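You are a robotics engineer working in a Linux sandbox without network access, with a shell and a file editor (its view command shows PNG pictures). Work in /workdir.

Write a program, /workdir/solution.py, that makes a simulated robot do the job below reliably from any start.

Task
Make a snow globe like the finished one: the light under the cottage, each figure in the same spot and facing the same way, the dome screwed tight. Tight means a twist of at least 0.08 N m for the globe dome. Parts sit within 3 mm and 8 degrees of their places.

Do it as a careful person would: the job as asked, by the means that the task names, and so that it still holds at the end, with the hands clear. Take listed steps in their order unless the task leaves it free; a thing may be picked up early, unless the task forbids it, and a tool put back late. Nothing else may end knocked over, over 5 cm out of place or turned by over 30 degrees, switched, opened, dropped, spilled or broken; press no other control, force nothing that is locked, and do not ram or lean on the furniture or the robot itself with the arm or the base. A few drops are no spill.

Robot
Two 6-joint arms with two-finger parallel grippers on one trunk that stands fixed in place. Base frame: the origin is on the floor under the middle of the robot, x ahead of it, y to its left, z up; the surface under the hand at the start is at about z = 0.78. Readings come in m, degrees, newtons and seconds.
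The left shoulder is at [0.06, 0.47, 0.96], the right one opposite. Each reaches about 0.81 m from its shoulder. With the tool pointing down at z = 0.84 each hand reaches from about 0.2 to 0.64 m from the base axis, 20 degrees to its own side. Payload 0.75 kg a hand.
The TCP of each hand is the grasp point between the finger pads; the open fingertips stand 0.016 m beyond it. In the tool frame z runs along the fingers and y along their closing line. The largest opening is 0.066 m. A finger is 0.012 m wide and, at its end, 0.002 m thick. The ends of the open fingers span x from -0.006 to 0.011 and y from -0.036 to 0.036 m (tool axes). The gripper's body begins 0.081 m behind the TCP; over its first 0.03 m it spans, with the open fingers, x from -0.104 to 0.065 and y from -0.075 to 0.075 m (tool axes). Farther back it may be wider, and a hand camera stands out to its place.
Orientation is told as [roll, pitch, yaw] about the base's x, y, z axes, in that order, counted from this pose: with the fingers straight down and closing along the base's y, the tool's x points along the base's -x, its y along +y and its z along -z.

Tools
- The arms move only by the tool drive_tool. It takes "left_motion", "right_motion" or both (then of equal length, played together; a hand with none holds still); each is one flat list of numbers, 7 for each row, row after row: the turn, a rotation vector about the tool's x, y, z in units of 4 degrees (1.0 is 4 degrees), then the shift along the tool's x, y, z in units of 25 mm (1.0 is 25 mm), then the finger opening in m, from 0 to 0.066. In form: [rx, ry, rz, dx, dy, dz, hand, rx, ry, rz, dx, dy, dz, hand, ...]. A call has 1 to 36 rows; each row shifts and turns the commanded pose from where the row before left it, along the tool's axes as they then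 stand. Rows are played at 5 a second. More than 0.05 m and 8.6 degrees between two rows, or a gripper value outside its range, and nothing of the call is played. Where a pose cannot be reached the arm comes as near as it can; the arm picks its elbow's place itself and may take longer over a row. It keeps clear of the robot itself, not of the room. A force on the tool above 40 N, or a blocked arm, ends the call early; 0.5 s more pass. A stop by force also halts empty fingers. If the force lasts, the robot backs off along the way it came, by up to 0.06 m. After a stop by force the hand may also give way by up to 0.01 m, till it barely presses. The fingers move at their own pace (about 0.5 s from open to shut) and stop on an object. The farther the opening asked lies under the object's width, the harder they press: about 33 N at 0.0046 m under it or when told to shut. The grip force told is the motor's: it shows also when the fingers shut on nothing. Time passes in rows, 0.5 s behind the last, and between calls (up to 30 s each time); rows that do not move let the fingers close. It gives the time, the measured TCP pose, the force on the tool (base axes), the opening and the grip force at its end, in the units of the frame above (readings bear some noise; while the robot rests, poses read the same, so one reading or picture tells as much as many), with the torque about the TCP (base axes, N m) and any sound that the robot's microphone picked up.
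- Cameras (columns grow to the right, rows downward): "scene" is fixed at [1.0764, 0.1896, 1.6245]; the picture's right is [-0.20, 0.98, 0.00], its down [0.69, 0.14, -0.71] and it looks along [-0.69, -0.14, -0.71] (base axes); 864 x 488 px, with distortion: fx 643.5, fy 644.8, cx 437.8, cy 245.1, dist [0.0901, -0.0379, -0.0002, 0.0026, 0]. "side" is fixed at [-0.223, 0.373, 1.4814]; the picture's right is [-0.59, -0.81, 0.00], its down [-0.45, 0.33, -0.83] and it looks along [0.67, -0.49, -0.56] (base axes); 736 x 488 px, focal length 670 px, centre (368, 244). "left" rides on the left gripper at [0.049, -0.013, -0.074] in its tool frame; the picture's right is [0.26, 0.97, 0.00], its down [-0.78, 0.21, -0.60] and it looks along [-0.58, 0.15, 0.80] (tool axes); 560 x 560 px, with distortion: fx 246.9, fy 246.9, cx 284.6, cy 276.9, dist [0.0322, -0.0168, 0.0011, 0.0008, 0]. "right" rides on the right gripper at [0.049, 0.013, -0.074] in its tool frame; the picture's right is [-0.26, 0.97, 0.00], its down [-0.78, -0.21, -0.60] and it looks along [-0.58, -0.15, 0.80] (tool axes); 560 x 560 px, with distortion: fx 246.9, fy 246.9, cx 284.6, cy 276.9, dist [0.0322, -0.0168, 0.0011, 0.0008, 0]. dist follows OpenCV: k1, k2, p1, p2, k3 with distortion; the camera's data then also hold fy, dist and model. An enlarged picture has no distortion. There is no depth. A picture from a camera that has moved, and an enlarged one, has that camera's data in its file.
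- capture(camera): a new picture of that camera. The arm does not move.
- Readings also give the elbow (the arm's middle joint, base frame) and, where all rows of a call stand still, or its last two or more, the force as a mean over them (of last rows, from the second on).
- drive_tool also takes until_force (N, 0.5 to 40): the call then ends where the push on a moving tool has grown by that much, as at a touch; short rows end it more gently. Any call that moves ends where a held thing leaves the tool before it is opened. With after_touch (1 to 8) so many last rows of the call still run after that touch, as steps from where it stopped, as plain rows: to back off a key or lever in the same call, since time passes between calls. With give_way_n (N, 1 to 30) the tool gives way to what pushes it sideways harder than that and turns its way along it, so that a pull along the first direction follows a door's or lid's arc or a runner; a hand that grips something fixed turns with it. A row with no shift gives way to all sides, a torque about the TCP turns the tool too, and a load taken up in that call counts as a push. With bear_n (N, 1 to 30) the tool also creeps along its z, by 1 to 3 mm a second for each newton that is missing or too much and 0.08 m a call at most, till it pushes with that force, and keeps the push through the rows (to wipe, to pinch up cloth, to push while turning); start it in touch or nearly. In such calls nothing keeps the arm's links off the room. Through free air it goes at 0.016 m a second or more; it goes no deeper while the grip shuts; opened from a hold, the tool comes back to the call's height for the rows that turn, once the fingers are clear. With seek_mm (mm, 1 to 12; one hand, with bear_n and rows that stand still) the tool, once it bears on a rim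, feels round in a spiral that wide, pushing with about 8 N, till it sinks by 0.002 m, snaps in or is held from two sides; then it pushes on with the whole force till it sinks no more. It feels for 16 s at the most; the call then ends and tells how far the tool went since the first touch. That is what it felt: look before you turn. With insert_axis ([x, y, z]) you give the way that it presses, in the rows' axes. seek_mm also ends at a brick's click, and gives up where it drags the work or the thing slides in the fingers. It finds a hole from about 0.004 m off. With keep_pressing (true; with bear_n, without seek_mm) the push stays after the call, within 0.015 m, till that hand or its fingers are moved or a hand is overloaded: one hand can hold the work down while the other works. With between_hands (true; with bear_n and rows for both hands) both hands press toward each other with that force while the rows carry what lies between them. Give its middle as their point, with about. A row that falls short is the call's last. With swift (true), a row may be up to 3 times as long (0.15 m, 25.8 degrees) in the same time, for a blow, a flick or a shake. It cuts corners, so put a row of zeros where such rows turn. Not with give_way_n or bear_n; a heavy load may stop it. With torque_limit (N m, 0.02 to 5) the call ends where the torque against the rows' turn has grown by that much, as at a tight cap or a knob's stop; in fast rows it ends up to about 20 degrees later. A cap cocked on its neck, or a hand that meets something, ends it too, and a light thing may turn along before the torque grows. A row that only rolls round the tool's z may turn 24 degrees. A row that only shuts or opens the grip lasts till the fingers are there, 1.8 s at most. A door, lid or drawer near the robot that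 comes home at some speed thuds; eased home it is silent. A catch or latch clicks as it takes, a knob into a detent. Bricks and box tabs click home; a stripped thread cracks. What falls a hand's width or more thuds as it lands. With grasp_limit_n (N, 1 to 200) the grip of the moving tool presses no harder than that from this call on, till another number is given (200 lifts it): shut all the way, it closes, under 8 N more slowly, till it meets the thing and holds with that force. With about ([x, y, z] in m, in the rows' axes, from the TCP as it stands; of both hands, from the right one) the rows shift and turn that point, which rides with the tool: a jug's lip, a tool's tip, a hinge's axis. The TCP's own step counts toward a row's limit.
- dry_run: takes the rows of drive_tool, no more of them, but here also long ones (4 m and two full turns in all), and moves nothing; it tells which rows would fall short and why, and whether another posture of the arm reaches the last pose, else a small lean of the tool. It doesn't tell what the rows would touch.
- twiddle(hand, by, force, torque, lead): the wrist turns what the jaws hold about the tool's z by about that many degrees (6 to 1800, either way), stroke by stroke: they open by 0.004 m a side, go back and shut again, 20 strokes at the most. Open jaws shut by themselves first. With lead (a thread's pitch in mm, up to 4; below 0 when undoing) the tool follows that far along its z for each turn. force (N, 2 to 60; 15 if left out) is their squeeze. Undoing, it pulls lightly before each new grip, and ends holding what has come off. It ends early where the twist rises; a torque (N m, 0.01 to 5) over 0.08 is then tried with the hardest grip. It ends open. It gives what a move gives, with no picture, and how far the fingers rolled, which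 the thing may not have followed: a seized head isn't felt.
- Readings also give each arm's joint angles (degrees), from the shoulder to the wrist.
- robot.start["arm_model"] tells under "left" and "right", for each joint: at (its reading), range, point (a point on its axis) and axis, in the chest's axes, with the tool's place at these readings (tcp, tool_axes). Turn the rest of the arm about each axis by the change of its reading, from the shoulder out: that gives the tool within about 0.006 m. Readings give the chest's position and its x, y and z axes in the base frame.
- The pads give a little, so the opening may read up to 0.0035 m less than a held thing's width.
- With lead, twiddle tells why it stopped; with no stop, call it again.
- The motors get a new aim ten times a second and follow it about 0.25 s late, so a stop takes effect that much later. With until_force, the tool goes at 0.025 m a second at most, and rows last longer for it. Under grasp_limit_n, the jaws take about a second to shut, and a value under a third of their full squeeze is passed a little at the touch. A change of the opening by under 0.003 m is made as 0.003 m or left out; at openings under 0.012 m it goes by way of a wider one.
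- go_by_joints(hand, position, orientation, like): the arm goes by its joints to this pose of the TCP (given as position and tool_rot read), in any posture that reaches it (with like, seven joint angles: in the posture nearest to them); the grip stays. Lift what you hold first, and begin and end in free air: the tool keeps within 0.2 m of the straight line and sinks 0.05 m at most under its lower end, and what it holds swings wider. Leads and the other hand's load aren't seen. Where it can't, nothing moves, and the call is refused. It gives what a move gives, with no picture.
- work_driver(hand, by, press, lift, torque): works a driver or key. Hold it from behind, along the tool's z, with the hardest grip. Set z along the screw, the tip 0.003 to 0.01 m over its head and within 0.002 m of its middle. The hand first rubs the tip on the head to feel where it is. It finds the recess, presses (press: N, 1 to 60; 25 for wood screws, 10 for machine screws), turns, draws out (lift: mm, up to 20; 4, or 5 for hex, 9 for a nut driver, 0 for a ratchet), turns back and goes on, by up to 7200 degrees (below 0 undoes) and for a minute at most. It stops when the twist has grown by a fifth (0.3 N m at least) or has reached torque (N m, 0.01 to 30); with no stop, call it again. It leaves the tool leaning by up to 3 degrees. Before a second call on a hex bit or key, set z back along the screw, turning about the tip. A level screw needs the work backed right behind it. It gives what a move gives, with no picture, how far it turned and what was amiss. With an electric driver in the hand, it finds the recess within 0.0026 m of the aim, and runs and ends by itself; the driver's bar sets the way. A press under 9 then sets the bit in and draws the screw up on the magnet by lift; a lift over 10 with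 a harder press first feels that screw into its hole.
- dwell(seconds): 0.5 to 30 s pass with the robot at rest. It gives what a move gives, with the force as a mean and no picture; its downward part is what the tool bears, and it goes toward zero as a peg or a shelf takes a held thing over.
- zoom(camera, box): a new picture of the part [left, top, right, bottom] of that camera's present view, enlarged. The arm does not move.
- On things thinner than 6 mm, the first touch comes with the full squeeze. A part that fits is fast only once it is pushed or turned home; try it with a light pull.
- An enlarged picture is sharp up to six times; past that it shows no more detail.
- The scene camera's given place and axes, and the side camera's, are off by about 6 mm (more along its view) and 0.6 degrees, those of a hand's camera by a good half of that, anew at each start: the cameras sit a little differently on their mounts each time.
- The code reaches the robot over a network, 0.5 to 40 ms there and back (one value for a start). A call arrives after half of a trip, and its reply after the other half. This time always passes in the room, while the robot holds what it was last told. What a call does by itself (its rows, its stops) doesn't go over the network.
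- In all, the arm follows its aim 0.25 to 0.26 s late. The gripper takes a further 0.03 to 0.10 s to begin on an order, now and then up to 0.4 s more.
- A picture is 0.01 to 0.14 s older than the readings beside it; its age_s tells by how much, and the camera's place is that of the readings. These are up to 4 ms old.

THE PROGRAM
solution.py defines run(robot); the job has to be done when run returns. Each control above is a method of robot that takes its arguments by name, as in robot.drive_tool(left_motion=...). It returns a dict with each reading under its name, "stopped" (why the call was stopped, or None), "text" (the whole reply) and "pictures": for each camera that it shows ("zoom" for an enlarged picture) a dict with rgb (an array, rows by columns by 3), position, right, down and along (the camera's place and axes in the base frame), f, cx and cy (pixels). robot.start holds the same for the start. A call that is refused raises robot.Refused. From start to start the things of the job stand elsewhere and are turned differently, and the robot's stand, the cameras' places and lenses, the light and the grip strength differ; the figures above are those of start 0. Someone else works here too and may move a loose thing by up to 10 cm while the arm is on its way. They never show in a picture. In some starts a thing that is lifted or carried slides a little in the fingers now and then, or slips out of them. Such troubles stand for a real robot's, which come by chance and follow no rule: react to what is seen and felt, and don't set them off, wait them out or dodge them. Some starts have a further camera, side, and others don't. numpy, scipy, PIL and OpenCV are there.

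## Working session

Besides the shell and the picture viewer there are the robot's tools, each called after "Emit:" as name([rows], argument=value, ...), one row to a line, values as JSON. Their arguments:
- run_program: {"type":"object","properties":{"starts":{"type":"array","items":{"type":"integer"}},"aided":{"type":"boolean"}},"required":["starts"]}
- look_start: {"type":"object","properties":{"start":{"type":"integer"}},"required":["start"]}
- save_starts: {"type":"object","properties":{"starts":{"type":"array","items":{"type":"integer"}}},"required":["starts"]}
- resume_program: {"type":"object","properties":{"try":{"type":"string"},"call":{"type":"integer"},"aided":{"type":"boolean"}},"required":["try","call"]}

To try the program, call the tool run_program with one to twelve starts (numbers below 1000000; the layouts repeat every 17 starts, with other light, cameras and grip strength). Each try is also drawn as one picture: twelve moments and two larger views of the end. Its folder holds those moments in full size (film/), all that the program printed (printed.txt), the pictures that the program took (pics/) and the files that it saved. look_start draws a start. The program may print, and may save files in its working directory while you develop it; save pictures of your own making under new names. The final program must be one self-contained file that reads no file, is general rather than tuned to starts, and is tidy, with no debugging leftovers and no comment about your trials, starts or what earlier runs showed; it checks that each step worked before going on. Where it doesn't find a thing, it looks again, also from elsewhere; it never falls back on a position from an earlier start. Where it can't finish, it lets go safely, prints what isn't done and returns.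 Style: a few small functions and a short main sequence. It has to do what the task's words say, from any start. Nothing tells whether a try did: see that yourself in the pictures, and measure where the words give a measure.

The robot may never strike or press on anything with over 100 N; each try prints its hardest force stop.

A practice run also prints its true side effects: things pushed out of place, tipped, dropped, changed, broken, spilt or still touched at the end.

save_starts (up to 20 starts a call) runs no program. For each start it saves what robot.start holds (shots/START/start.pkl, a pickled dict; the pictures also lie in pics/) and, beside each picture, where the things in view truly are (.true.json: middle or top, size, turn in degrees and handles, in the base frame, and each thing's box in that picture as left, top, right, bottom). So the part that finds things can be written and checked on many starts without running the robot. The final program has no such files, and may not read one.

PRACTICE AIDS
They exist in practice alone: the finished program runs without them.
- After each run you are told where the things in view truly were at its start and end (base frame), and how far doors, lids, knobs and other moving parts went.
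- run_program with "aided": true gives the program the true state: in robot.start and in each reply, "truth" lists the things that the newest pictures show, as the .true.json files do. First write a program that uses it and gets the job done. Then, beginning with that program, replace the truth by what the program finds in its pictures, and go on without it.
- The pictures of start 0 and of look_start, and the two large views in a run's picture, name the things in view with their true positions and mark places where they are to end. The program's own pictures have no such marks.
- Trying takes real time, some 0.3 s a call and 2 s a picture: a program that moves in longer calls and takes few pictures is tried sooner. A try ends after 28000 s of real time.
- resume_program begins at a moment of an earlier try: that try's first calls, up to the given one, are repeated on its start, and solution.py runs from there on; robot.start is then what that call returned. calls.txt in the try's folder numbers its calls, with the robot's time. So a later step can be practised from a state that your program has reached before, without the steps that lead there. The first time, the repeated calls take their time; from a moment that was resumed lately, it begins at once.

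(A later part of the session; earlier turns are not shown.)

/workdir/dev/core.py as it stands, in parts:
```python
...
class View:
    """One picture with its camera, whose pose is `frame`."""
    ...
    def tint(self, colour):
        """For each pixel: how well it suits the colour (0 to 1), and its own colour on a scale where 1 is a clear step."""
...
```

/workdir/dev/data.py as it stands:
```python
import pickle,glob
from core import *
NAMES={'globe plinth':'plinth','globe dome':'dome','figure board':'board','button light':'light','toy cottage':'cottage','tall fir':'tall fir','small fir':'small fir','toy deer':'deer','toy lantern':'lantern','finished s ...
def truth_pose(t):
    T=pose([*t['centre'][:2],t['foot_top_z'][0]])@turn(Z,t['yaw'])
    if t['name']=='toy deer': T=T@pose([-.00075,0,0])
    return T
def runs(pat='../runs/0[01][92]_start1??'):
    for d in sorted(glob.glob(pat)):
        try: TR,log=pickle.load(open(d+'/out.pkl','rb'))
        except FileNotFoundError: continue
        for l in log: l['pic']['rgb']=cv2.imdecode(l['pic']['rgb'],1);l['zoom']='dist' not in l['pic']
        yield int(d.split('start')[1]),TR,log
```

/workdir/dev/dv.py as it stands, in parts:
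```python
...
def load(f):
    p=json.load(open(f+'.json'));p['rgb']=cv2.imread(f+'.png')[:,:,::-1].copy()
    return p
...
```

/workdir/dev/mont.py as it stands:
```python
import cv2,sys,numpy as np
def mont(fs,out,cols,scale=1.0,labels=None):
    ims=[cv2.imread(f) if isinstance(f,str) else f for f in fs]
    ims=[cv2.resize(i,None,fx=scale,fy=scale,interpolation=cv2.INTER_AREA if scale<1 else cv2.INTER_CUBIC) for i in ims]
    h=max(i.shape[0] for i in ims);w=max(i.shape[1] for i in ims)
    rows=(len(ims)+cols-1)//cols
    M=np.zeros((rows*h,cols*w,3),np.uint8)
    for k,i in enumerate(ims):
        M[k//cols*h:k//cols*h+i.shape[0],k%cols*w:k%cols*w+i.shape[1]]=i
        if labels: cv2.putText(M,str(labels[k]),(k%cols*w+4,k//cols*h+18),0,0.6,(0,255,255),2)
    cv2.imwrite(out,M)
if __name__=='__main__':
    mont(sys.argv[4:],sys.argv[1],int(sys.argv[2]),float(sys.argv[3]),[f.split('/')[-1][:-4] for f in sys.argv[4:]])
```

```bash
cd /workdir; cat dev/harness.py; cat dev/dv.py; cat runs/073_start311/printed.txt | head -40; ls runs/073_start311/pics | grep png | tr '\n' ' '
```

```text
import sys,os,time,pickle,traceback
import core
from core import *
from data import NAMES,truth_pose
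from dv import draw
np.set_printoptions(precision=1,suppress=True,linewidth=200,floatmode='fixed')
F=open('log.txt','w');N=[0];S={'b':None,'fits':[]}
def log(*a):
    b=S['b'];t=max(x.reply['time'] for x in b.arms) if b else 0
    print(f'{t:5.0f}',*a,file=F,flush=True)
def snap(tag,view,items,others=()):
    N[0]+=1;cv2.imwrite(f'v{N[0]:03d}_{tag.replace(" ","")}.jpg',draw(view,items,others,crop=False,size=560));return N[0]
def truth(r):
    out={}
    for t in r.get('truth',[]):
        if t['name'] in NAMES:
            out[NAMES[t['name']]]=truth_pose(t);S.setdefault('raw',{})[NAMES[t['name']]]=t
    return out
D=np.array([1e3,1e3,1e3,57.3,57.3,57.3])
def wrap(obj,name):
    def deco(fn):
        old=getattr(obj,name);setattr(obj,name,lambda *a,**k:fn(old,*a,**k))
    return deco
@wrap(core.Bench,'__init__')
def _(old,self,robot): old(self,robot);S['b']=self
@wrap(core,'refine')
def _(old,view,shape,T,*a,**k):
    r=old(view,shape,T,*a,**k);S['fits'].append((view,shape,r[0],r[1]));return r
def told(arm,name):
    th=truth(arm.reply)
    if name in th and 'plinth' in th:
        t=S['raw'][name];p=place(inv(th['plinth']),np.array(t['centre']))/MM-SEATS[name]-SHAPES[name].middle/MM
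        return f"TRUE rel {p} yaw {(t['yaw']-S['raw']['plinth']['yaw']+180)%360-180:.0f} tilt {t['tilt']} pl {S['raw']['plinth']['centre'][:2]} {S['raw']['plinth']['yaw']}"
    return ''
@wrap(core,'sight')
def _(old,bench,arm,name,reach,*a):
    S['then']=(arm.tool[:3,3]-S.get('at',0))/MM;S['fits']=[];s0=arm.shoulder.copy();T0=bench.things[name];H=arm.held;T1=lambda:bench.things.get(name,S['fits'][0][2])
    try: return old(bench,arm,name,reach,*a)
    finally:
      if S['fits']:
        v,sh,T,q=max([f for f in S['fits'] if f[1] is bench.shapes[name]],key=lambda f:f[3]);items=[(sh,T1())];x=''
        if arm.load and len(S['fits'])>1 and 'plinth' in bench.things:
            items.append((SHAPES[arm.load],arm.tool@arm.held));rel=inv(bench.seat(arm.load))@arm.tool@arm.held
            x=f"held {S.get('like',(0,0))[1]:.2f} moved {norm(step_to(H,arm.held)[:3])/MM:.1f},{norm(step_to(H,arm.held)[3:])*57:.1f} rel {rel[:3,3]/MM} tilt {rel[:2,2]*57}"+(f" yaw {heading(rel[:2,0]):.1f}" if arm.load not in ROUND else '')+f" Fz {arm.reply[arm.side+'_ft_force'][2]} miss {S['miss']} then {S['then']}"
        n=snap(name,v,items)
        log(f' v{n} {name} {q:.2f} shift',(arm.shoulder-s0)[:2]/MM,x or step_to(T0,T1())*D)
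@wrap(core,'likeliest')
def _(old,*a): S['like']=old(*a);return S['like']
@wrap(core,'plan')
def _(old,arms,room,name,*a):
    t=time.time();m=old(arms,room,name,*a)
    if m is None: log('== no plan',name);return m
    l=[np.degrees(np.arctan2(-T[2,0],-T[2,2])) for T in(m.start@m.grasp,m.goal@m.grasp)]
    log('==',name,m.arm.side,'lean',np.round(l),'w',m.width,'from',m.start[:3,3].round(3).tolist(),'to','seat' if m.final else m.goal[:3,3].round(3).tolist(),f'{time.time()-t:.1f}s');return m
@wrap(core,'prepare')
def _(old,bench,arm): old(bench,arm);log(' prepared',arm.side,'cam',arm.camera_shift/MM,'off',arm.offsets,'sh',(arm.shoulder-arm.base)/MM)
@wrap(core.Arm,'find_fingers')
def _(old,arm):
    S['fits']=[];old(arm);f=S['fits'];log(' fingers',*[f'{T[:3,3]/MM} {q:.2f}' for _,_,T,q in f[-3:]],'rival',max([q for _,_,T,q in f if norm(T[:3,3]+arm.camera_shift)>3*MM],default=0).round(2))
@wrap(core.Arm,'grip')
def _(old,arm,opening,**k):
    old(arm,opening,**k)
    if opening==0: log(' gap',round(arm.gap/MM,1),'F',arm.reply[arm.side+'_finger_force'],'miss',S.get('miss'),'trim',arm.trim/MM)
@wrap(core.Arm,'alight')
def _(old,arm,T,*a,**k): old(arm,T,*a,**k);S['miss']=(arm.tool-T)[:3,3]/MM;S['at']=arm.tool[:3,3]-arm.shoulder;S['at']=arm.tool[:3,3]
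@wrap(core.Arm,'note')
def _(old,arm,r):
    old(arm,r)
    if S['b']:
        for l in r.get('text','').split('\n'):
            if 'sound' in l or 'heard' in l or 'reach' in l or l.startswith('stopped'): log(' !!',l[:200])
@wrap(core,'let_go')
def _(old,arm,*a):
    name=arm.load;x=told(arm,name) if name else '';old(arm,*a)
    if name and x: log(' before letting go',x);log(' after',told(arm,name))
@wrap(core,'check_seat')
def _(old,bench,arm,name):
    try: return old(bench,arm,name)
    finally:
        v,sh,T,q=S['fits'][-1];T,q=S.get('like',(T,q))
        if sh is SHAPES[name]: o=inv(bench.seat(name))@T;log(f' v{snap("seat"+name,v,[(sh,T)])} SEAT {name} {q:.2f}',o[:3,3]/MM,f'tilt {angle(o[:3,2],Z):.1f} yaw {heading(o[:,0]):.1f}')
@wrap(core,'find')
def _(old,bench,name,view,look):
    S['ex']=[];T=old(bench,name,view,look);best=max([e for e in S['ex'] if e[0] is not view] or S['ex'] or [None],key=lambda e:e and e[1])
    if best: N[0]+=1;cv2.imwrite(f'v{N[0]:03d}_find{name.replace(" ","")}.jpg',draw(best[0],[(bench.shapes[name],best[2])],size=400))
    x=f"{name[:3]} {'MISS' if T is None else ''}{best[1]*100 if best else 0:.0f}"
    if T is not None: x+=f' {T[0,3]:.3f},{T[1,3]:.3f},{(T[2,3]-TABLE)/MM:.0f}'+(f' y{heading(T[:,0]):.0f}' if name not in ROUND else '')+(f' tilt{angle(T[:3,2],Z):.0f}' if T[2,2]<.99 else '')
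    S['found'].append(x);return T
@wrap(core,'examine')
def _(old,bench,name,view,*a): r=old(bench,name,view,*a);S['ex'].append((view,*r));return r
@wrap(core,'survey')
def _(old,bench):
    S['found']=[];S['fits']=[]
    try: old(bench)
    finally:
        S['fits']=[];S['ex']=[]
        if S['found']: log('SURVEY',f'v{N[0]}',' | '.join(S['found']))
@wrap(core,'twist')
def _(old,arm,poses,tw):
    n=len(tw);r=old(arm,poses,tw);truth(arm.reply);d,p=(S.get('raw',{}).get(n,dict(yaw=0,centre=[0,0,0],tilt=0)) for n in('dome','plinth'))
    log(' twists',*[round(t*100) for t in tw[n:]],r,'Fz',arm.reply[arm.side+'_ft_force'][2],'dome',d['centre'][2],'pl',p['yaw'],p['centre'][:2]);return r
@wrap(core,'screw')
def _(old,bench):
    try: old(bench)
    finally:
        if 'dome' in bench.things: log(' twists height',round((bench.things['dome']-bench.seat('dome'))[2,3]/MM,1))
@wrap(core,'astray')
def _(old,bench,*a):
    S['fits']=[];t=time.process_time();r=old(bench,*a);f=S['fits'];nm={id(v):k for k,v in SHAPES.items()}
    n=snap('astray',f[0][0],[(f[0][1],f[0][2])])
    log(f' v{n} CHECK {f[0][3]:.2f}',*[f'{nm[id(x[1])][:3]}{x[3]*100:.0f}' for x in f[1:]],'MISSED %s'%r if r else '',f'{time.process_time()-t:.0f}s');return r
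@wrap(core,'straighten')
def _(old,bench,arm,*a):
    log(' STRAIGHT from',told(arm,'dome'));old(bench,arm,*a);log(' STRAIGHT to',told(arm,'dome'),'pltilt',S.get('raw',{}).get('plinth',{}).get('tilt'))
def final(robot):
    r=robot.capture(camera='scene');th=truth(r)
    if 'plinth' not in th: return
    o=[]
    for n in SEATS:
        if n in th:
            t=S['raw'][n];p=place(inv(th['plinth']),np.array(t['centre']))/MM-SEATS[n]-SHAPES[n].middle/MM;y=(t['yaw']-S['raw']['plinth']['yaw']+180)%360-180
            o.append(n[:3]+(' ok' if norm(p)<2.2 and t['tilt']<4 and (n in ROUND or abs(y)<4) else f" BAD {p} yaw {y:.0f} tilt {t['tilt']}"))
    log('FINAL',*o,'plinth',S['raw']['plinth']['centre'][:2],S['raw']['plinth']['yaw'])
# ---- dumps and checkpoints
import copy
S['calls']=0;S['holds']=[];S['lags']=[]
class Counting:
    def __init__(s,r): s.r=r;s.start=r.start;s.Refused=r.Refused
    def __getattr__(s,k):
        def f(**a):
            S['calls']+=1;r=getattr(s.r,k)(**a)
            if k=='zoom': S['pic']=r['pictures']['zoom']
            return r
        return f
@wrap(core,'check_hold')
def _(old,arm,*nearby):
    d=dict(load=arm.load,tool=arm.tool,held=arm.held,gap=arm.gap,plinth=nearby[0][1] if nearby else None,seated=list(S['b'].done),truth=arm.reply.get('truth'),n=N[0]+1)
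    S['holds'].append(d)
    try: old(arm,*nearby);d['after']=arm.held
    finally:
        v=S['fits'][-1][0];T,q=S['like'];d.update(png=cv2.imencode('.jpg',S['pic']['rgb'],[1,97])[1],pic={k:v for k,v in S['pic'].items() if k!='rgb'},frame=v.frame.copy(),share=q)
        cv2.imwrite(f'v{N[0]+1:03d}h.jpg',draw(v,[(SHAPES[arm.load],T)],crop=False,size=400))
@wrap(core.Arm,'follow')
def _(old,arm,path,*a,**k):
    before=arm.read.copy();old(arm,path,*a,**k);S['lags'].append((arm.side,arm.load,arm.aim.copy(),arm.read.copy(),arm.way.copy(),before,arm.reply[arm.side+'_ft_force'],arm.reply[arm.side+'_torque']))
def checkpoint(bench,tag):
    st=dict(things=copy.deepcopy(bench.things),seated=list(bench.done),arms=[{k:copy.deepcopy(v) for k,v in vars(a).items() if k not in('robot','lens')} for a in bench.arms],calls=S['calls'])
    for a in st['arms']: a['reply']={k:v for k,v in a['reply'].items() if k!='pictures'}
    pickle.dump(st,open(f"cp{S['calls']}.pkl",'wb'));log('CP',S['calls'],tag)
@wrap(core,'survey')
def _(old,bench): checkpoint(bench,'survey');old(bench)
@wrap(core,'screw')
def _(old,bench,*a): checkpoint(bench,'screw');return old(bench,*a)
def resume(robot,folder,call):
    """make the next Bench take over the state at that checkpoint"""
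    import dv
    robot.start['pictures']={c:dv.load(sorted(__import__('glob').glob(f'/workdir/runs/*{folder[3:]}/pics/000_{c}.png'))[-1][:-4]) for c in('scene','left','right')}
    robot.start.setdefault('arm_model',pickle.load(open('/workdir/shots/0/start.pkl','rb'))['arm_model'])
    S['calls']=call;f=f'/workdir/runs/{folder}/cp{call}.pkl'
    if not os.path.exists(f): return
    st=pickle.load(open(f,'rb'))
    @wrap(core.Bench,'__init__')
    def _(old,self,robot):
        old(self,robot)
        self.count(list(st['seated']))
        self.things=st['things']
        for a,d in zip(self.arms,st['arms']): vars(a).update(d)
def run(robot,main=None):
    import builtins
    core.print=lambda *a:(log('PRINT',*a),builtins.print(*a))
    try: (main or core.run)(Counting(robot))
    except Exception: log(traceback.format_exc());raise
    finally:
        if S.get('tw'): log(' twists',S['tw'])
        pickle.dump((S['holds'],S['lags']),open('dump.pkl','wb'))
    final(robot);log('END')

def part(folder,call,steps=None,main=None):
    def go(robot):
        resume(robot,folder,call)
        if steps: core.STEPS[:]=core.STEPS[core.STEPS.index(steps[0]):core.STEPS.index(steps[-1])+1]
        run(robot,main)
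    return go
import json,pickle,glob
from core import *
from mont import mont
def load(f):
    p=json.load(open(f+'.json'));p['rgb']=cv2.imread(f+'.png')[:,:,::-1].copy()
    return p
def draw(view,items,others=(),crop=None,size=500,gamma=1):
    """items: [(shape,T)]; crop to them"""
    P=[s.outline(T,view.eye,others)[0] for s,T in items]
    uv=view.pixels(np.vstack(P))
    if crop is False: lo,w=np.zeros(2),view.size.max()
    else:
        lo,hi=uv.min(0).clip(0,view.size),uv.max(0).clip(0,view.size);w=(hi-lo).max()*1.2+10;lo=(lo+hi)/2-w/2
    s=size/w
    im=cv2.warpAffine((255*(view.rgb[:,:,::-1]/255)**gamma).astype(np.uint8),np.array([[s,0,-(lo[0]-.5)*s-.5],[0,s,-(lo[1]-.5)*s-.5]]),(size,size),flags=cv2.INTER_CUBIC)
    for u in (uv-lo)*s-.5: cv2.circle(im,tuple(np.round(u.clip(-999,9999)*16).astype(int)),10,(255,0,255),-1,cv2.LINE_AA,4)
    return im
def shift_search(view,shape,T,rng,others=()):
    o=shape.outline(T,view.eye,others);k=view.shows(o[0],-50);P,out=o[0][k][::2],o[1][k][::2]
    uv=view.pixels(P);n=unit(view.pixels(P+out*1e-4)-uv)
    d=((P-view.eye)@view.frame[:3,2]).mean();px=d/view.f[0]
    s=max(1.,0.25*MM/px)
    g=cv2.GaussianBlur(view.rgb,(0,0),s);b=np.sqrt(g.mean(2)+20)[...,None]
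    gx=cv2.Sobel(g,-1,1,0)/b;gy=cv2.Sobel(g,-1,0,1)/b
    r=np.arange(-rng/px,rng/px,1.5*s);D=np.stack(np.meshgrid(r,r),-1).reshape(-1,2)
    sc=[]
    for Dk in np.array_split(D,len(D)//2000+1):
        m=(uv[None]+Dk[:,None]-.5).astype(np.float32)
        e=norm(cv2.remap(gx,m[...,0],m[...,1],1)*n[:,:1]+cv2.remap(gy,m[...,0],m[...,1],1)*n[:,1:],axis=2)
        sc.append((e*e/(e*e+9)).mean(1))
    t=D[np.concatenate(sc).argmax()]*px
    return nudged(T,np.r_[view.frame[:3,:2]@t,0,0,0])
from scipy.spatial import cKDTree
from scipy.optimize import least_squares
def fit_shape(fn,par,free,obs,rounds=3,spacing=.5,verbose=True):
    """obs: list of [view,T,spread,(kwargs)]"""
    par=dict(par)
    for rd in range(rounds):
        E=[]
        for o in obs:
            sh=Shape(fn(**par,**(o[3] if len(o)>3 else {})),spacing)
            if o[2] is not None: o[1],q=refine(o[0],sh,o[1],o[2],(1.5 if rd==0 else .6)*MM)
            else: q=0
            ol=sh.outline(o[1],o[0].eye);ol=[a[o[0].shows(ol[0])] for a in ol]
            rr=(1.0 if rd==0 else .5 if rd==1 else .3)*MM
            off,w,px=edge_candidates(o[0],ol,rr);w=w*np.exp(-.5*(off/rr)**2);j=w.argmax(1);i=np.arange(len(j));k=w[i,j]>.3
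            E.append((o[0].pixels(ol[0]+ol[1]*off[i,j][:,None])[k],px,q))
        def res(x):
            p={**par,**dict(zip(free,x))};r=[(x[:len(free)]-[par[k] for k in free])*.05]
            key=tuple(x[:len(free)])
            for n,(o,(uv,px,q)) in enumerate(zip(obs,E)):
                kw=o[3] if len(o)>3 else {}
                kk=(key,str(kw))
                if kk not in cache: cache[kk]=Shape(fn(**p,**kw),spacing)
                sh=cache[kk]
                d=x[len(free)+6*n:][:6]
                sp=np.array(o[2] if o[2] is not None else [1e-6]*6)*np.r_[1e3,1e3,1e3,1,1,1]
                T=nudged(o[1],d*np.r_[MM,MM,MM,np.radians([1,1,1])])
                kk=(kk,n,tuple(d))
                if kk not in cache:
                    P,out=sh.outline(T,o[0].eye)[:2];a=o[0].pixels(P);nn=unit(o[0].pixels(P+out*1e-4)-a)
                    j=cKDTree(a).query(uv)[1];cache[kk]=((uv-a[j])*nn[j]).sum(1)*px*1e3*np.sign(nn[j]@[.6,.8])
                r+=[cache[kk],d/np.maximum(sp,1e-3)*.1]
            return np.concatenate(r)
        cache={}
        x=np.r_[[par[k] for k in free],np.zeros(6*len(obs))]
        for it in range(3):
            r0=res(x);J=np.array([(res(x+.05*e)-r0)/.05 for e in np.eye(len(x))]).T
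            bad=(abs(J[:,:len(free)]).max(1,initial=0)>3)&(np.arange(len(r0))>=len(free))
            w=1/(1+(r0/(.3 if rd==0 else .1))**2);w[bad]=0;w[:len(free)]=1
            x=x-np.linalg.solve(J.T@(J*w[:,None])+1e-3*np.eye(len(x)),J.T@(w*r0));cache={}
        par.update(zip(free,map(float,x[:len(free)])))
        for n,o in enumerate(obs): o[1]=nudged(o[1],x[len(free)+6*n:][:6]*np.r_[MM,MM,MM,np.radians([1,1,1])])
    if verbose: print({k:round(v,2) for k,v in par.items()},'med',np.median(abs(r0)).round(3),[round(float(e[2]),2) for e in E])
    return par
Trying again: the cottage is not where it was
Trying again: the board is not where it was
Trying again: the board is not where it was
Trying again: the board is not where it was
Trying again: the board is not where it was
Trying again: the board is not where it was
Trying again: the board is not where it was
Trying again: the cottage is not where it was
Trying again: the cottage is not where it was
Trying again: the cottage is not where it was
Trying again: the board is not where it was
Trying again: the cottage is not where it was
Trying again: the cottage or the plinth is nowhere to be seen
Trying again: the cottage is not where it was
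Trying again: the cottage is not where it was
Trying again: the board is not where it was
Trying again: the cottage or the plinth is nowhere to be seen
Not done: cottage, deer, small fir, lantern, tall fir, dome, screwing
000_left.png 000_right.png 000_scene.png 000_side.png 004_scene.png 005_zoom.png 006_zoom.png 007_zoom.png 008_zoom.png 009_zoom.png 010_zoom.png 011_zoom.png 012_zoom.png 013_zoom.png 015_zoom.png 016_zoom.png 017_zoom.png 018_zoom.png 019_zoom.png 021_zoom.png 022_zoom.png 023_zoom.png 024_zoom.png 025_zoom.png 026_zoom.png 028_zoom.png 032_zoom.png 034_zoom.png 036_zoom.png 037_zoom.png 039_zoom.png 042_scene.png 043_zoom.png 044_zoom.png 045_zoom.png 046_zoom.png 047_zoom.png 048_zoom.png 049_zoom.png 050_zoom.png 053_zoom.png 057_zoom.png 066_zoom.png 067_zoom.png 070_zoom.png 071_zoom.png 073_zoom.png 074_zoom.png 078_zoom.png 079_zoom.png 081_zoom.png 082_zoom.png 088_zoom.png 093_scene.png 094_zoom.png 095_zoom.png 096_zoom.png 097_zoom.png 098_zoom.png 099_zoom.png 100_zoom.png 101_zoom.png 102_zoom.png 103_zoom.png 107_zoom.png 109_zoom.png 111_zoom.png 112_zoom.png 113_zoom.png 116_scene.png 117_zoom.png 118_zoom.png 119_zoom.png 120_zoom.png 121_zoom.png 122_zoom.png 123_zoom.png 124_zoom.png 125_zoom.png 128_zoom.png 130_zoom.png 135_zoom.png 136_zoom.png 141_scene.png 142_zoom.png 143_zoom.png 144_zoom.png 145_zoom.png 146_zoom.png 147_zoom.png 148_zoom.png 149_zoom.png 150_zoom.png 151_zoom.png 155_zoom.png 157_zoom.png 159_zoom.png 160_zoom.png 165_scene.png 166_zoom.png 167_zoom.png 168_zoom.png 169_zoom.png 170_zoom.png 171_zoom.png 172_zoom.png 173_zoom.png 174_zoom.png 175_zoom.png 179_zoom.png 181_zoom.png 183_zoom.png 184_zoom.png 189_scene.png 190_zoom.png 191_zoom.png 192_zoom.png 193_zoom.png 194_zoom.png 195_zoom.png 196_zoom.png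 197_zoom.png 198_zoom.png 199_zoom.png 200_zoom.png 201_zoom.png 205_zoom.png 207_zoom.png 209_zoom.png 210_zoom.png 215_scene.png 216_zoom.png 217_zoom.png 218_zoom.png 219_zoom.png 220_zoom.png 221_zoom.png 222_zoom.png 223_zoom.png 224_zoom.png 225_zoom.png 226_zoom.png 227_zoom.png 228_zoom.png 232_zoom.png 234_zoom.png 236_zoom.png 237_zoom.png 242_scene.png 243_zoom.png 244_zoom.png 245_zoom.png 246_zoom.png 247_zoom.png 248_zoom.png 249_zoom.png 250_zoom.png 251_zoom.png 252_zoom.png 253_zoom.png 254_zoom.png 255_zoom.png 259_zoom.png 261_zoom.png 263_zoom.png 264_zoom.png 268_scene.png 269_zoom.png 270_zoom.png 271_zoom.png 272_zoom.png 273_zoom.png 274_zoom.png 275_zoom.png 276_zoom.png 277_zoom.png 278_zoom.png 279_zoom.png 280_zoom.png 283_zoom.png 286_zoom.png 288_zoom.png 289_zoom.png 293_scene.png 294_zoom.png 295_zoom.png 296_zoom.png 297_zoom.png 298_zoom.png 299_zoom.png 300_zoom.png 301_zoom.png 302_zoom.png 303_zoom.png 304_zoom.png 305_zoom.png 307_zoom.png 308_zoom.png 309_zoom.png 311_zoom.png 315_zoom.png 316_zoom.png 317_zoom.png 318_zoom.png 319_zoom.png 323_zoom.png 325_zoom.png 327_zoom.png 328_zoom.png 329_zoom.png 332_scene.png 333_zoom.png 334_zoom.png 335_zoom.png 336_zoom.png 337_zoom.png 338_zoom.png 339_zoom.png 340_zoom.png 341_zoom.png 342_zoom.png 343_zoom.png 344_zoom.png 346_zoom.png 347_zoom.png 349_zoom.png 350_zoom.png 351_zoom.png 355_zoom.png 356_zoom.png 357_zoom.png 358_zoom.png 359_zoom.png 360_zoom.png 362_zoom.png 368_scene.png 369_zoom.png 370_zoom.png 371_zoom.png 372_zoom.png 373_zoom.png 374_zoom.png 375_zoom.png 376_zoom.png 377_zoom.png 378_zoom.png 379_zoom.png 380_zoom.png 381_zoom.png 383_zoom.png 384_zoom.png 386_zoom.png 387_zoom.png 391_zoom.png 392_zoom.png 393_zoom.png 394_zoom.png 395_zoom.png 398_zoom.png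 400_zoom.png 402_zoom.png 403_zoom.png 404_zoom.png 408_scene.png 409_zoom.png 410_zoom.png 411_zoom.png 412_zoom.png 413_zoom.png 414_zoom.png 415_zoom.png 416_zoom.png 417_zoom.png 418_zoom.png 419_zoom.png 420_zoom.png 422_zoom.png 423_zoom.png 425_zoom.png 426_zoom.png 429_zoom.png 430_zoom.png 431_zoom.png 432_zoom.png 433_zoom.png 435_zoom.png 437_zoom.png 443_scene.png 444_zoom.png 445_zoom.png 446_zoom.png 447_zoom.png 448_zoom.png 449_zoom.png 450_zoom.png 451_zoom.png 452_zoom.png 453_zoom.png 454_zoom.png 455_zoom.png 456_zoom.png 457_zoom.png 458_zoom.png 459_zoom.png 461_zoom.png 462_zoom.png 464_zoom.png 465_zoom.png 469_zoom.png 470_zoom.png 471_zoom.png 472_zoom.png 473_zoom.png 476_zoom.png 478_zoom.png 480_zoom.png 481_zoom.png 482_zoom.png 486_scene.png 487_zoom.png 488_zoom.png 489_zoom.png 490_zoom.png 491_zoom.png 492_zoom.png 493_zoom.png 494_zoom.png 495_zoom.png 496_zoom.png 497_zoom.png 498_zoom.png 500_zoom.png 501_zoom.png 503_zoom.png 504_zoom.png 507_zoom.png 508_zoom.png 509_zoom.png 510_zoom.png 511_zoom.png 514_zoom.png 519_scene.png 520_zoom.png 521_zoom.png 522_zoom.png 523_zoom.png 524_zoom.png 525_zoom.png 526_zoom.png 527_zoom.png 528_zoom.png 529_zoom.png 530_zoom.png 531_zoom.png 532_zoom.png 533_zoom.png 534_zoom.png 535_zoom.png 537_zoom.png 538_zoom.png 539_zoom.png 541_zoom.png 542_zoom.png 545_zoom.png 546_zoom.png 547_zoom.png 549_zoom.png 550_zoom.png 553_zoom.png 555_zoom.png 557_zoom.png 558_zoom.png 563_scene.png 564_zoom.png 565_zoom.png 566_zoom.png 567_zoom.png 568_zoom.png 569_zoom.png 570_zoom.png 571_zoom.png 572_zoom.png 573_zoom.png 574_zoom.png 575_zoom.png 577_zoom.png 578_zoom.png 580_zoom.png 581_zoom.png 584_zoom.png 585_zoom.png 586_zoom.png 587_zoom.png 588_zoom.png 592_zoom.png 594_zoom.png 596_zoom.png 597_zoom.png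 598_zoom.png 601_scene.png 602_zoom.png 603_zoom.png 604_zoom.png 605_zoom.png 606_zoom.png 607_zoom.png 608_zoom.png 609_zoom.png 610_zoom.png 611_zoom.png 612_zoom.png 613_zoom.png 615_zoom.png 617_zoom.png 618_zoom.png 619_zoom.png 622_zoom.png 623_zoom.png 624_zoom.png 625_zoom.png 626_zoom.png 628_zoom.png 634_scene.png 635_zoom.png 636_zoom.png 637_zoom.png 638_zoom.png 639_zoom.png 640_zoom.png 641_zoom.png 642_zoom.png 643_zoom.png 644_zoom.png 645_zoom.png 646_zoom.png 647_zoom.png 648_zoom.png 649_zoom.png 651_zoom.png 652_zoom.png 653_zoom.png 654_zoom.png 655_zoom.png 657_zoom.png 658_zoom.png 659_zoom.png 660_zoom.png 661_zoom.png 662_zoom.png 666_zoom.png 667_zoom.png 668_zoom.png 669_zoom.png 670_zoom.png 671_zoom.png 672_zoom.png 673_zoom.png 675_zoom.png 676_zoom.png 677_zoom.png 678_zoom.png 679_zoom.png 681_scene.png 682_zoom.png 683_zoom.png 684_zoom.png 685_zoom.png 686_zoom.png 687_zoom.png 688_zoom.png 689_zoom.png 690_zoom.png 691_zoom.png 692_zoom.png 693_zoom.png 694_zoom.png 695_zoom.png 696_zoom.png 697_zoom.png 698_zoom.png 700_zoom.png 701_zoom.png 702_zoom.png 703_zoom.png 704_zoom.png 705_zoom.png 707_zoom.png 708_zoom.png 709_zoom.png 710_zoom.png 711_zoom.png 712_zoom.png 716_zoom.png 717_zoom.png 718_zoom.png 719_zoom.png 720_zoom.png 721_zoom.png 723_zoom.png 727_scene.png 728_zoom.png 729_zoom.png 730_zoom.png 731_zoom.png 732_zoom.png 733_zoom.png 734_zoom.png 735_zoom.png 736_zoom.png 737_zoom.png 738_zoom.png 739_zoom.png 740_zoom.png 741_zoom.png 742_zoom.png 744_zoom.png 745_zoom.png 746_zoom.png 747_zoom.png 748_zoom.png 749_zoom.png 751_zoom.png 752_zoom.png 755_zoom.png 756_zoom.png 757_zoom.png 758_zoom.png 759_zoom.png 763_zoom.png 765_zoom.png 767_zoom.png 768_zoom.png 769_zoom.png 772_scene.png 773_zoom.png 774_zoom.png 775_zoom.png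 776_zoom.png 777_zoom.png 778_zoom.png 779_zoom.png 780_zoom.png 781_zoom.png 782_zoom.png 783_zoom.png 784_zoom.png 785_zoom.png 786_zoom.png 787_zoom.png 788_zoom.png 789_zoom.png 791_zoom.png 792_zoom.png 793_zoom.png 795_zoom.png 796_zoom.png 797_zoom.png 800_zoom.png 801_zoom.png 802_zoom.png 803_zoom.png 804_zoom.png 806_zoom.png 812_scene.png 813_zoom.png 814_zoom.png 815_zoom.png 816_zoom.png 817_zoom.png 818_zoom.png 819_zoom.png 820_zoom.png 821_zoom.png 822_zoom.png 823_zoom.png 824_zoom.png 825_zoom.png 826_zoom.png 827_zoom.png 828_zoom.png 830_zoom.png 831_zoom.png 832_zoom.png 833_zoom.png 834_zoom.png 835_zoom.png 837_zoom.png 838_zoom.png 839_zoom.png 842_zoom.png 843_zoom.png 844_zoom.png 845_zoom.png 846_zoom.png 847_zoom.png 850_zoom.png 852_zoom.png 854_zoom.png 855_zoom.png 861_scene.png 862_zoom.png 863_zoom.png 864_zoom.png 865_zoom.png 866_zoom.png 867_zoom.png 868_zoom.png 869_zoom.png 870_zoom.png 871_zoom.png 872_zoom.png 873_zoom.png 874_zoom.png 875_zoom.png 876_zoom.png 878_zoom.png 879_zoom.png 880_zoom.png 881_zoom.png 882_zoom.png 883_zoom.png 885_zoom.png 886_zoom.png 887_zoom.png 890_zoom.png 891_zoom.png 892_zoom.png 893_zoom.png 894_zoom.png 897_zoom.png 899_zoom.png 901_zoom.png 902_zoom.png 903_zoom.png 907_scene.png 908_zoom.png 909_zoom.png 910_zoom.png 911_zoom.png 912_zoom.png 913_zoom.png 914_zoom.png 915_zoom.png 916_zoom.png 917_zoom.png 918_zoom.png 919_zoom.png 920_zoom.png 921_zoom.png 922_zoom.png 923_zoom.png 924_zoom.png 926_zoom.png 927_zoom.png 928_zoom.png 929_zoom.png 931_zoom.png 932_zoom.png 933_zoom.png 934_zoom.png 935_zoom.png 936_zoom.png 939_zoom.png 940_zoom.png 941_zoom.png 942_zoom.png 943_zoom.png 944_zoom.png 945_zoom.png 946_zoom.png 947_zoom.png 949_zoom.png 950_zoom.png 951_zoom.png 952_zoom.png 953_zoom.png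 956_scene.png 957_zoom.png 958_zoom.png 959_zoom.png 960_zoom.png 961_zoom.png 962_zoom.png 963_zoom.png 964_zoom.png 965_zoom.png 966_zoom.png 967_zoom.png 968_zoom.png 969_zoom.png 970_zoom.png 971_zoom.png 973_zoom.png 974_zoom.png 975_zoom.png 976_zoom.png 977_zoom.png 979_zoom.png 980_zoom.png 983_zoom.png 984_zoom.png 985_zoom.png 986_zoom.png 988_zoom.png 
```

```bash
cd /workdir/dev; P=../runs/073_start311/pics; python3 mont.py m1.png 4 0.6 $P/112_zoom.png $P/113_zoom.png $P/160_zoom.png $P/184_zoom.png $P/288_zoom.png $P/289_zoom.png $P/328_zoom.png $P/329_zoom.png; cat > /tmp/c.py <<'E'
import dv,numpy as np,cv2,json
from core import *
P='../runs/073_start311/pics/'
for n in ('112','113','160','184','288','289','328','329'):
    p=dv.load(P+n+'_zoom');v=View(p)
    w=v.tint('wood')[...,0];wh=v.tint('white')[...,0]
    r,g,b=np.log(v.rgb+8).transpose(2,0,1)
    m=(r-g>0.0)&(b-g<-0.03)&(v.rgb.max(2)>120)
    print(n,np.round(p['position'],3),'wood frac',(w>.5).mean().round(3),'warm frac',m.mean().round(3),'rg',np.percentile((r-g)[m],[10,50,90]).round(2),'bg',np.percentile((b-g)[m],[10,50,90]).round(2),'rgb',np.median(v.rgb[m],0))
E
PYTHONPATH=. python3 /tmp/c.py
```

```text
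Traceback (most recent call last):
  File "/tmp/c.py", line 1, in <module>
    import dv,numpy as np,cv2,json
  File "/workdir/dev/dv.py", line 2, in <module>
    from core import *
  File "/workdir/dev/core.py", line 8, in <module>
    import cv2
ModuleNotFoundError: No module named 'cv2'
```

View /workdir/dev/m1.png

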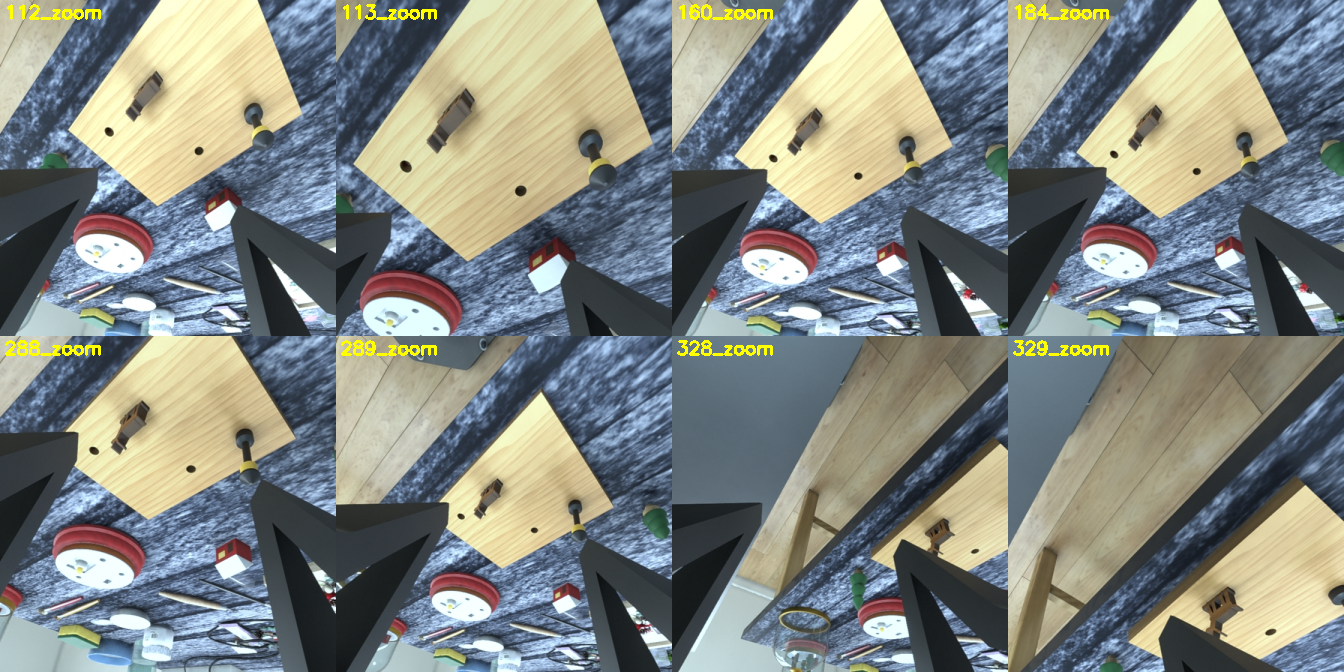

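```bash
cd /workdir/dev; PYTHONPATH=.:$PYTHONPATH python3 /tmp/c.py; grep -n "board" ../src/a_geom.py; sed -n 60,193p ../src/a_geom.py
```

```text
112 [0.317 0.151 0.994] wood frac 0.028 warm frac 0.287 rg [0.   0.05 0.09] bg [-0.27 -0.25 -0.14] rgb [241.37578 225.30696 174.91629]
113 [0.317 0.151 0.994] wood frac 0.052 warm frac 0.388 rg [0.01 0.06 0.09] bg [-0.28 -0.25 -0.23] rgb [214.12039 200.39493 153.03864]
160 [0.305 0.171 0.988] wood frac 0.028 warm frac 0.253 rg [0.01 0.04 0.09] bg [-0.27 -0.25 -0.13] rgb [232.85756 215.6879  168.79845]
184 [0.304 0.171 0.992] wood frac 0.026 warm frac 0.244 rg [0.01 0.04 0.09] bg [-0.27 -0.25 -0.13] rgb [221.2192  204.81113 161.09572]
288 [0.28  0.194 0.992] wood frac 0.041 warm frac 0.222 rg [0.02 0.07 0.1 ] bg [-0.28 -0.26 -0.23] rgb [223.34598 207.01886 158.85278]
289 [0.28  0.194 0.992] wood frac 0.022 warm frac 0.245 rg [0.01 0.03 0.09] bg [-0.27 -0.22 -0.11] rgb [204.12592 195.69016 160.42804]
328 [0.172 0.164 0.993] wood frac 0.028 warm frac 0.264 rg [0.02 0.05 0.07] bg [-0.24 -0.19 -0.13] rgb [158.38737 152.98154 126.97598]
329 [0.172 0.164 0.993] wood frac 0.056 warm frac 0.515 rg [0.02 0.05 0.08] bg [-0.25 -0.19 -0.14] rgb [165.7405  159.51749 131.7465 ]
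177:    "board": Shape(("wood", box((-85, 85), (-62.5, 62.5), (15.8, 16))),

def heading(v):
    return np.degrees(np.arctan2(v[1], v[0]))


# ---------------------------------------------------------------- shapes

class Shape:
    """A body made of convex pieces (colour, corners in mm), with points along its edges."""

    def __init__(self, *pieces, spacing=0.8):
        self.pieces, self.planes, rows = pieces, [], []
        for k, (_, corners) in enumerate(pieces):
            hull = ConvexHull(np.array(corners, float) * MM)
            faces = hull.equations
            self.planes.append(faces[np.unique(faces.round(5), axis=0, return_index=True)[1]])
            for i, c in itertools.product(range(len(faces)), range(3)):
                j = hull.neighbors[i, c]
                if j > i and faces[i, :3] @ faces[j, :3] < 0.99999:
                    a, b = hull.points[np.delete(hull.simplices[i], c)]
                    n = max(1, round(norm(b - a) / (spacing * MM)))
                    rows += [[*(a + (b - a) * (s + 0.5) / n), *unit(b - a), *faces[i, :3], *faces[j, :3], k]
                             for s in range(n)]
        rows = np.array(rows)
        colours = np.array([colour for colour, _ in pieces])[rows[:, 12].astype(int)]
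        seam = np.zeros(len(rows), bool)
        for (colour, _), planes in zip(pieces, self.planes):
            for one, other in (rows[:, 6:9], rows[:, 9:12]), (rows[:, 9:12], rows[:, 6:9]):
                seam |= (colours == colour) & (depth(planes, rows[:, :3] + (0.4 * one - 0.1 * other) * MM) < 0)
        self.points, self.along, self.left, self.right = np.split(rows[~seam, :12], 4, axis=1)
        self.colours = colours[~seam]
        self.corners = np.vstack([corners for _, corners in pieces]) * MM
        self.middle = (self.corners.min(0) + self.corners.max(0)) / 2
        self.radius = norm(self.corners - self.middle, axis=1).max()

    def hides(self, eye, points):
        """Which of the points (own frame) cannot be seen from the eye."""
        hidden = np.zeros(len(points), bool)
        for planes in self.planes:
            start = planes[:, :3] @ eye[:, None] + planes[:, 3:] + 0.03 * MM
            rate = planes[:, :3] @ (points - eye).T
            at = -start / np.where(abs(rate) < 1e-12, 1e-12, rate)
            hidden |= np.where(rate < 0, at, 0).max(0) < np.where(rate >= 0, at, 1).min(0).clip(max=1)
        return hidden

    def outline(self, T, eye, others=()):
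        """The visible edges at pose T: points, outward and lengthwise directions, colours, and which are creases."""
        own_eye = place(inv(T), eye)
        ray = self.points - own_eye
        a, b = (ray * self.left).sum(1), (ray * self.right).sum(1)
        crease = (a < 0) & (b < 0) & ((self.left * self.right).sum(1) < 0.75)
        keep = np.flatnonzero((a * b < 0) | crease)
        keep = keep[~self.hides(own_eye, self.points[keep])]
        for shape, U in others:
            keep = keep[~shape.hides(place(inv(U), eye), place(inv(U) @ T, self.points[keep]))]
        out = unit(np.cross(self.along[keep], ray[keep]))
        out *= np.sign((out * (self.left + self.right)[keep]).sum(1) + 1e-9)[:, None]
        return (place(T, self.points[keep]), out @ T[:3, :3].T, self.along[keep] @ T[:3, :3].T,
                self.colours[keep], crease[keep])


def depth(planes, points):
    """Roughly how far the points lie outside a convex piece (below 0: inside)."""
    return (points @ planes[:, :3].T + planes[:, 3]).max(-1)


def lathe(*rings, at=(0, 0), sides=36):
    a = np.linspace(0, 2 * np.pi, sides, endpoint=False)
    return np.vstack([np.c_[at[0] + r * np.cos(a), at[1] + r * np.sin(a), z + 0 * a] for r, z in rings])


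def hoop(inner, outer, height, sides=48):
    corners = lathe((inner, 0), (inner, height), (outer, 0), (outer, height), sides=sides).reshape(4, sides, 3)
    return [corners[:, [k - 1, k]].reshape(-1, 3) for k in range(sides)]


def box(xs, ys, zs):
    return np.array(list(itertools.product(xs, ys, zs)))


def slab(half, *xz):
    return np.array([(x, y, z) for x, z in xz for y in (-half, half)])


def fir(*tiers):
    return Shape(("tan", lathe((3.2, 0), (4, 0.8), (4, 9.5))), ("tan", lathe((8, 9.5), (8, 19.5))),
                 *[("green", lathe((r, z), (r, z + 3), (top_r, top_z))) for r, z, top_r, top_z in tiers])


FINGER = np.array([[16, 0, 9.3, 0, 1.85], [-25, -14.5, 17.7, 3.9, 19.3], [-75, -22, 34, 3, 32]])  # z, x span, y span


def fingers(gap, stages=2):
    """The two fingers in the tool's frame; with one stage, only their well-known outer ends."""
    cuts = [[box((a, b), side * (gap / MM / 2 + np.array([c, d])), [z]) for z, a, b, c, d in FINGER] for side in (-1, 1)]
    return Shape(*[("black", np.vstack(cut[k:k + 2])) for cut in cuts for k in range(stages)], spacing=stages ** 4)


DEER_SIDE = [
    [(-11.4, 13.3), (-8.4, 13.3), (-7.7, 24.3), (-10.5, 24.3)], [(-6.4, 13.3), (-3.6, 13.3), (-4.1, 24.3), (-6.7, 24.3)],
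    [(1.2, 13.3), (4.1, 13.3), (4.3, 24.3), (1.6, 24.3)], [(6.5, 13.3), (9.3, 13.3), (8.3, 24.3), (5.5, 24.3)],
    [(-10.5, 24.1), (8.3, 24.3), (9.5, 28.8), (8.8, 31.1), (4.6, 33.2), (-7.7, 32.8), (-10.7, 30.3), (-11.3, 27.8)],
    [(4.6, 33.2), (7.3, 39.6), (10.3, 40), (10.7, 35.6), (8.8, 31.1)],
    [(10.3, 40), (14.7, 38.8), (15.5, 36.9), (14.2, 35.1), (10.7, 35.6)],
    [(3.8, 46.5), (4.9, 47.1), (8.7, 40.8), (7.3, 39.6)], [(11.1, 46.6), (12.3, 46.1), (10.3, 40), (8.7, 40.8)],
    [(-14, 32.7), (-13, 33.9), (-9.4, 31.8), (-11, 29.8)]]
SHAPES = {
    "light": Shape(("pale", lathe((7.2, 0), (8, 0.8), (8, 16))), ("yellow", lathe((4, 16), (4, 21), (2, 24)))),
    "cottage": Shape(("red", box((-18, 18), (-14, 14), (0, 26))),
                     ("white", np.vstack([box((-19, 19), (-16, 16), (26, 26.4)), box((-19, 19), [0], [41])]))),
    "tall fir": fir((12.9, 19.5, 7.05, 38.17), (10.57, 38.17, 4.56, 56.83), (7.69, 56.83, 0.7, 75.5)),
    "small fir": fir((10.91, 19.5, 5.95, 30.83), (8.93, 30.83, 3.87, 42.17), (6.55, 42.17, 0.6, 53.5)),
    "lantern": Shape(("black", lathe((3.2, 0), (4, 0.8), (4, 9.5))), ("black", lathe((7, 9.5), (7, 17.5), (3, 20.5))),
                     ("black", lathe((3, 20.5), (3, 48.5))), ("yellow", lathe((6, 48.5), (6, 57.5))),
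                     ("black", lathe((7, 57.5), (7, 59.5), (1, 65.5)))),
    "deer": Shape(("brown", box((-7, 7), (-4, 4), (0, 9.5))), ("brown", box((-13, 13), (-4, 4), (9.5, 13.4))),
                  *[("brown", slab(4, *corners)) for corners in DEER_SIDE]),
    "board": Shape(("wood", box((-85, 85), (-62.5, 62.5), (15.8, 16))),
                   ("brown", box((-84.8, 84.8), (-62.3, 62.3), (0, 15.9))), spacing=3),
    "dome": Shape(*[("gold", arc) for arc in hoop(55.6, 60, 11.2)],
                  ("gold", lathe((13.1, 123.4), (13.1, 137.3), (7, 141), sides=108)), spacing=3.5),
    "plinth": Shape(("red", lathe((66, 0), (66, 5), sides=72)), ("red", lathe((63, 5), (63, 10), (61, 25), sides=72)),
                    ("white", lathe((54.05, 35.9), (54.05, 36), sides=72)),
                    *[("hole", lathe((4.25, 36), (4.25, 36.02), at=at, sides=24)) for at in ((-36, 8), (36, 8), (22, -30))],
                    ("hole", box((-21.25, -6.75), (-32.25, -23.75), (36, 36.02))),
                    ("white", box((-18.4, 18.4), (7.6, 36.4), (36, 36.02))), spacing=1.5),
}
SEATS = {  # where each part's foot belongs in the plinth's frame, as in the finished globe
    "light": (0, 22, 25), "cottage": (0, 22, 32), "tall fir": (-36, 8, 26.5), "small fir": (36, 8, 26.5),
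    "deer": (-14, -28, 26.5), "lantern": (22, -30, 26.5), "dome": (0, 0, 25)}
RIMS = {"light": 7, "cottage": 4, "dome": 11}      # how deep each goes into the plinth (mm); pegs go 9.5 mm deep
THREAD, PITCH = 6.5 * MM, 4 * MM                   # how high above its seat the loose dome rests, and its way in one turn
SHAPES["sample"] = Shape(*SHAPES["plinth"].pieces[:2], ("gold", lathe((60, 25), (60, 36.2), sides=48)),
                         ("white", lathe((54, 36.2), (54, 36.3))), ("gold", SHAPES["dome"].pieces[-1][1][::3] + 25 * Z), spacing=2)
```

```bash
cd /workdir; ls shots | tr '\n' ' '; ls shots/0 shots/0/pics; cat dev/data.py; cat dev/t17.py; cat dev/t61.py | head -40; cat runs/073_start311/pics/000_left.json
```

```text
0 1 10 1000 1001 1002 1003 11 12 13 14 15 16 17 18 19 2 20 3 32 33 4 49 5 50 54321 54322 54323 6 7 777777 777778 777779 8 9 900001 900002 shots/0:
pics
start.pkl

shots/0/pics:
000_left.json
000_left.png
000_left.true.json
000_right.json
000_right.png
000_right.true.json
000_scene.json
000_scene.png
000_scene.true.json
000_side.json
000_side.png
000_side.true.json
import pickle,glob
from core import *
NAMES={'globe plinth':'plinth','globe dome':'dome','figure board':'board','button light':'light','toy cottage':'cottage','tall fir':'tall fir','small fir':'small fir','toy deer':'deer','toy lantern':'lantern','finished snow globe':'sample'}
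def truth_pose(t):
    T=pose([*t['centre'][:2],t['foot_top_z'][0]])@turn(Z,t['yaw'])
    if t['name']=='toy deer': T=T@pose([-.00075,0,0])
    return T
def runs(pat='../runs/0[01][92]_start1??'):
    for d in sorted(glob.glob(pat)):
        try: TR,log=pickle.load(open(d+'/out.pkl','rb'))
        except FileNotFoundError: continue
        for l in log: l['pic']['rgb']=cv2.imdecode(l['pic']['rgb'],1);l['zoom']='dist' not in l['pic']
        yield int(d.split('start')[1]),TR,log
import sys,time,core
from emu import *
INV={v:k for k,v in NAMES.items()}
fits=[];wide=[];old=core.examine
def rf(b,n,v,*a):
    r=old(b,n,v,*a);(wide if v is view else fits).append((v,SHAPES[n],r[1],r[0]));return r
core.examine=rf
want=[int(a) for a in sys.argv[1:]];ims=[];labs=[]
for s,TR,log in runs():
    if want and s not in want: continue
    scene,look,R=emulator(log);o=[]
    b=Bench.__new__(Bench);b.things={};b.done=[];b.doubted=collections.defaultdict(list);b.shapes=SHAPES;b.robot=R();b.robot.start={'pictures':{'scene':log[0]['pic']}};view,look=next(viewpoints(b));t0=time.process_time();ref=None
    for n in KINDS:
        fits.clear();wide.clear();T=find(b,n,view,look);t=TR[INV[n]];q='/'.join(f'{max(f[3] for f in fits if f[0] is v)*100:.0f}' for v in dict.fromkeys(f[0] for f in fits))+'('+','.join(f'{x*100:.0f}' for x in sorted([f[3] for f in wide])[::-1][:2])+')'
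        if T is None:
            o.append(f'{n[:3]} MISS {q}')
            for f in sorted(wide,key=lambda f:-f[3])[:2]+sorted(fits,key=lambda f:-f[3])[:1]: ims.append(draw(f[0],[(f[1],f[2])],size=300));labs.append(f'{s} {n} {f[3]:.2f}')
            continue
        b.things[n]=T;c=place(T,SHAPES[n].corners);z=c[:,2].min()-t['foot_top_z'][0];c=(c.min(0)+c.max(0))/2 if t['tilt']>10 else place(T,SHAPES[n].middle)
        d=(c-t['centre'])/MM;y=(heading(T[:,0])-t['yaw']+180)%360-180
        if n in('board',): y=(y+90)%180-90
        o.append(f"{n[:3]} "+(f"{d[0]:.0f},{d[1]:.0f} " if n in('plinth','light') or norm(d)>30 else '')+(f'DZ{z/MM:.0f} ' if abs(z)>2*MM else '')+(f'Y{y:.0f} ' if n not in(*ROUND,'sample') and abs(y)>3 else '')+(f"TILT{angle(T[:3,2],Z):.0f}/{t['tilt']} " if abs(angle(T[:3,2],Z)-t['tilt'])>4 else '')+q)
    print(s,f'{time.process_time()-t0:.0f}s',' | '.join(o),flush=True)
if ims: mont(ims[:20],f'm{1+(want[:1]>[107])}.png',5,1,labs)
import sys,time
from dv import *
FIG=['cottage','tall fir','small fir','deer','lantern']
b=Bench.__new__(Bench);b.things={};b.done=[];b.doubted=collections.defaultdict(list);b.shapes=dict(SHAPES)
for n in ['light']+FIG: b.take_in(n)
ims=[];labs=[]
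for f in sorted(glob.glob('../runs/*/sample.pkl')):
    t,pic=pickle.load(open(f,'rb'));view=View(pic);t0=time.process_time()
    T=pose([*t['centre'][:2],TABLE]);shape=b.shapes['plinth']
    T=match(view,shape,[T@turn(Z,a) for a in range(0,360,6)],grid(24*MM,2*MM),2.5*MM)[1]
    T=match(view,shape,[T@turn(Z,a) for a in range(-6,7,2)],grid(3*MM,MM),1.5*MM)[1]
    T,q=refine(view,shape,T,(15,15,15,.5,.5,6),2.5*MM)
    o=[]
    for spin in (0,25):
        U=T@turn(Z,spin)
        seats={n:U@pose(np.array(SEATS[n])*MM) for n in ['light']+FIG};r=[]
        for n,S in seats.items():
            others=[(SHAPES['plinth'],U)]+[(SHAPES[m],V) for m,V in seats.items() if m!=n]
            vis=len(SHAPES[n].outline(S,view.eye,others)[0])/len(SHAPES[n].outline(S,view.eye)[0])
            c=match(view,SHAPES[n],[S],grid(1*MM,.5*MM),MM,others)[0]
            s=refine(view,SHAPES[n],S,(.5,.5,.5,.7,.7,2),MM,others)[1]
            if n!='light': r.append(f'{n[:3]} v{vis*100:.0f} c{c*100:.0f} s{s*100:.0f}')
        o.append(' | '.join(r))
    print(f.split('/')[-2],f'{q:.2f} yaw {heading(T[:,0])-t["yaw"]:.0f} {time.process_time()-t0:.1f}s\n  ',o[0],'\n   -',o[1])
    ims.append(draw(view,[(shape,T)],size=330));labs.append(f.split('start')[1][:-11])
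mont(ims,'m1.png',4,1,labs)
{"position": [0.2765, 0.1292, 1.1234], "right": [-0.2553, 0.9668, 0.0095], "down": [0.779, 0.1997, 0.5944], "along": [0.5728, 0.1592, -0.8041], "f": 246.9, "cx": 284.6, "cy": 276.9, "fy": 246.9, "dist": [0.0322, -0.0168, 0.0011, 0.0008, 0], "model": "radial", "age_s": 0.018}
```

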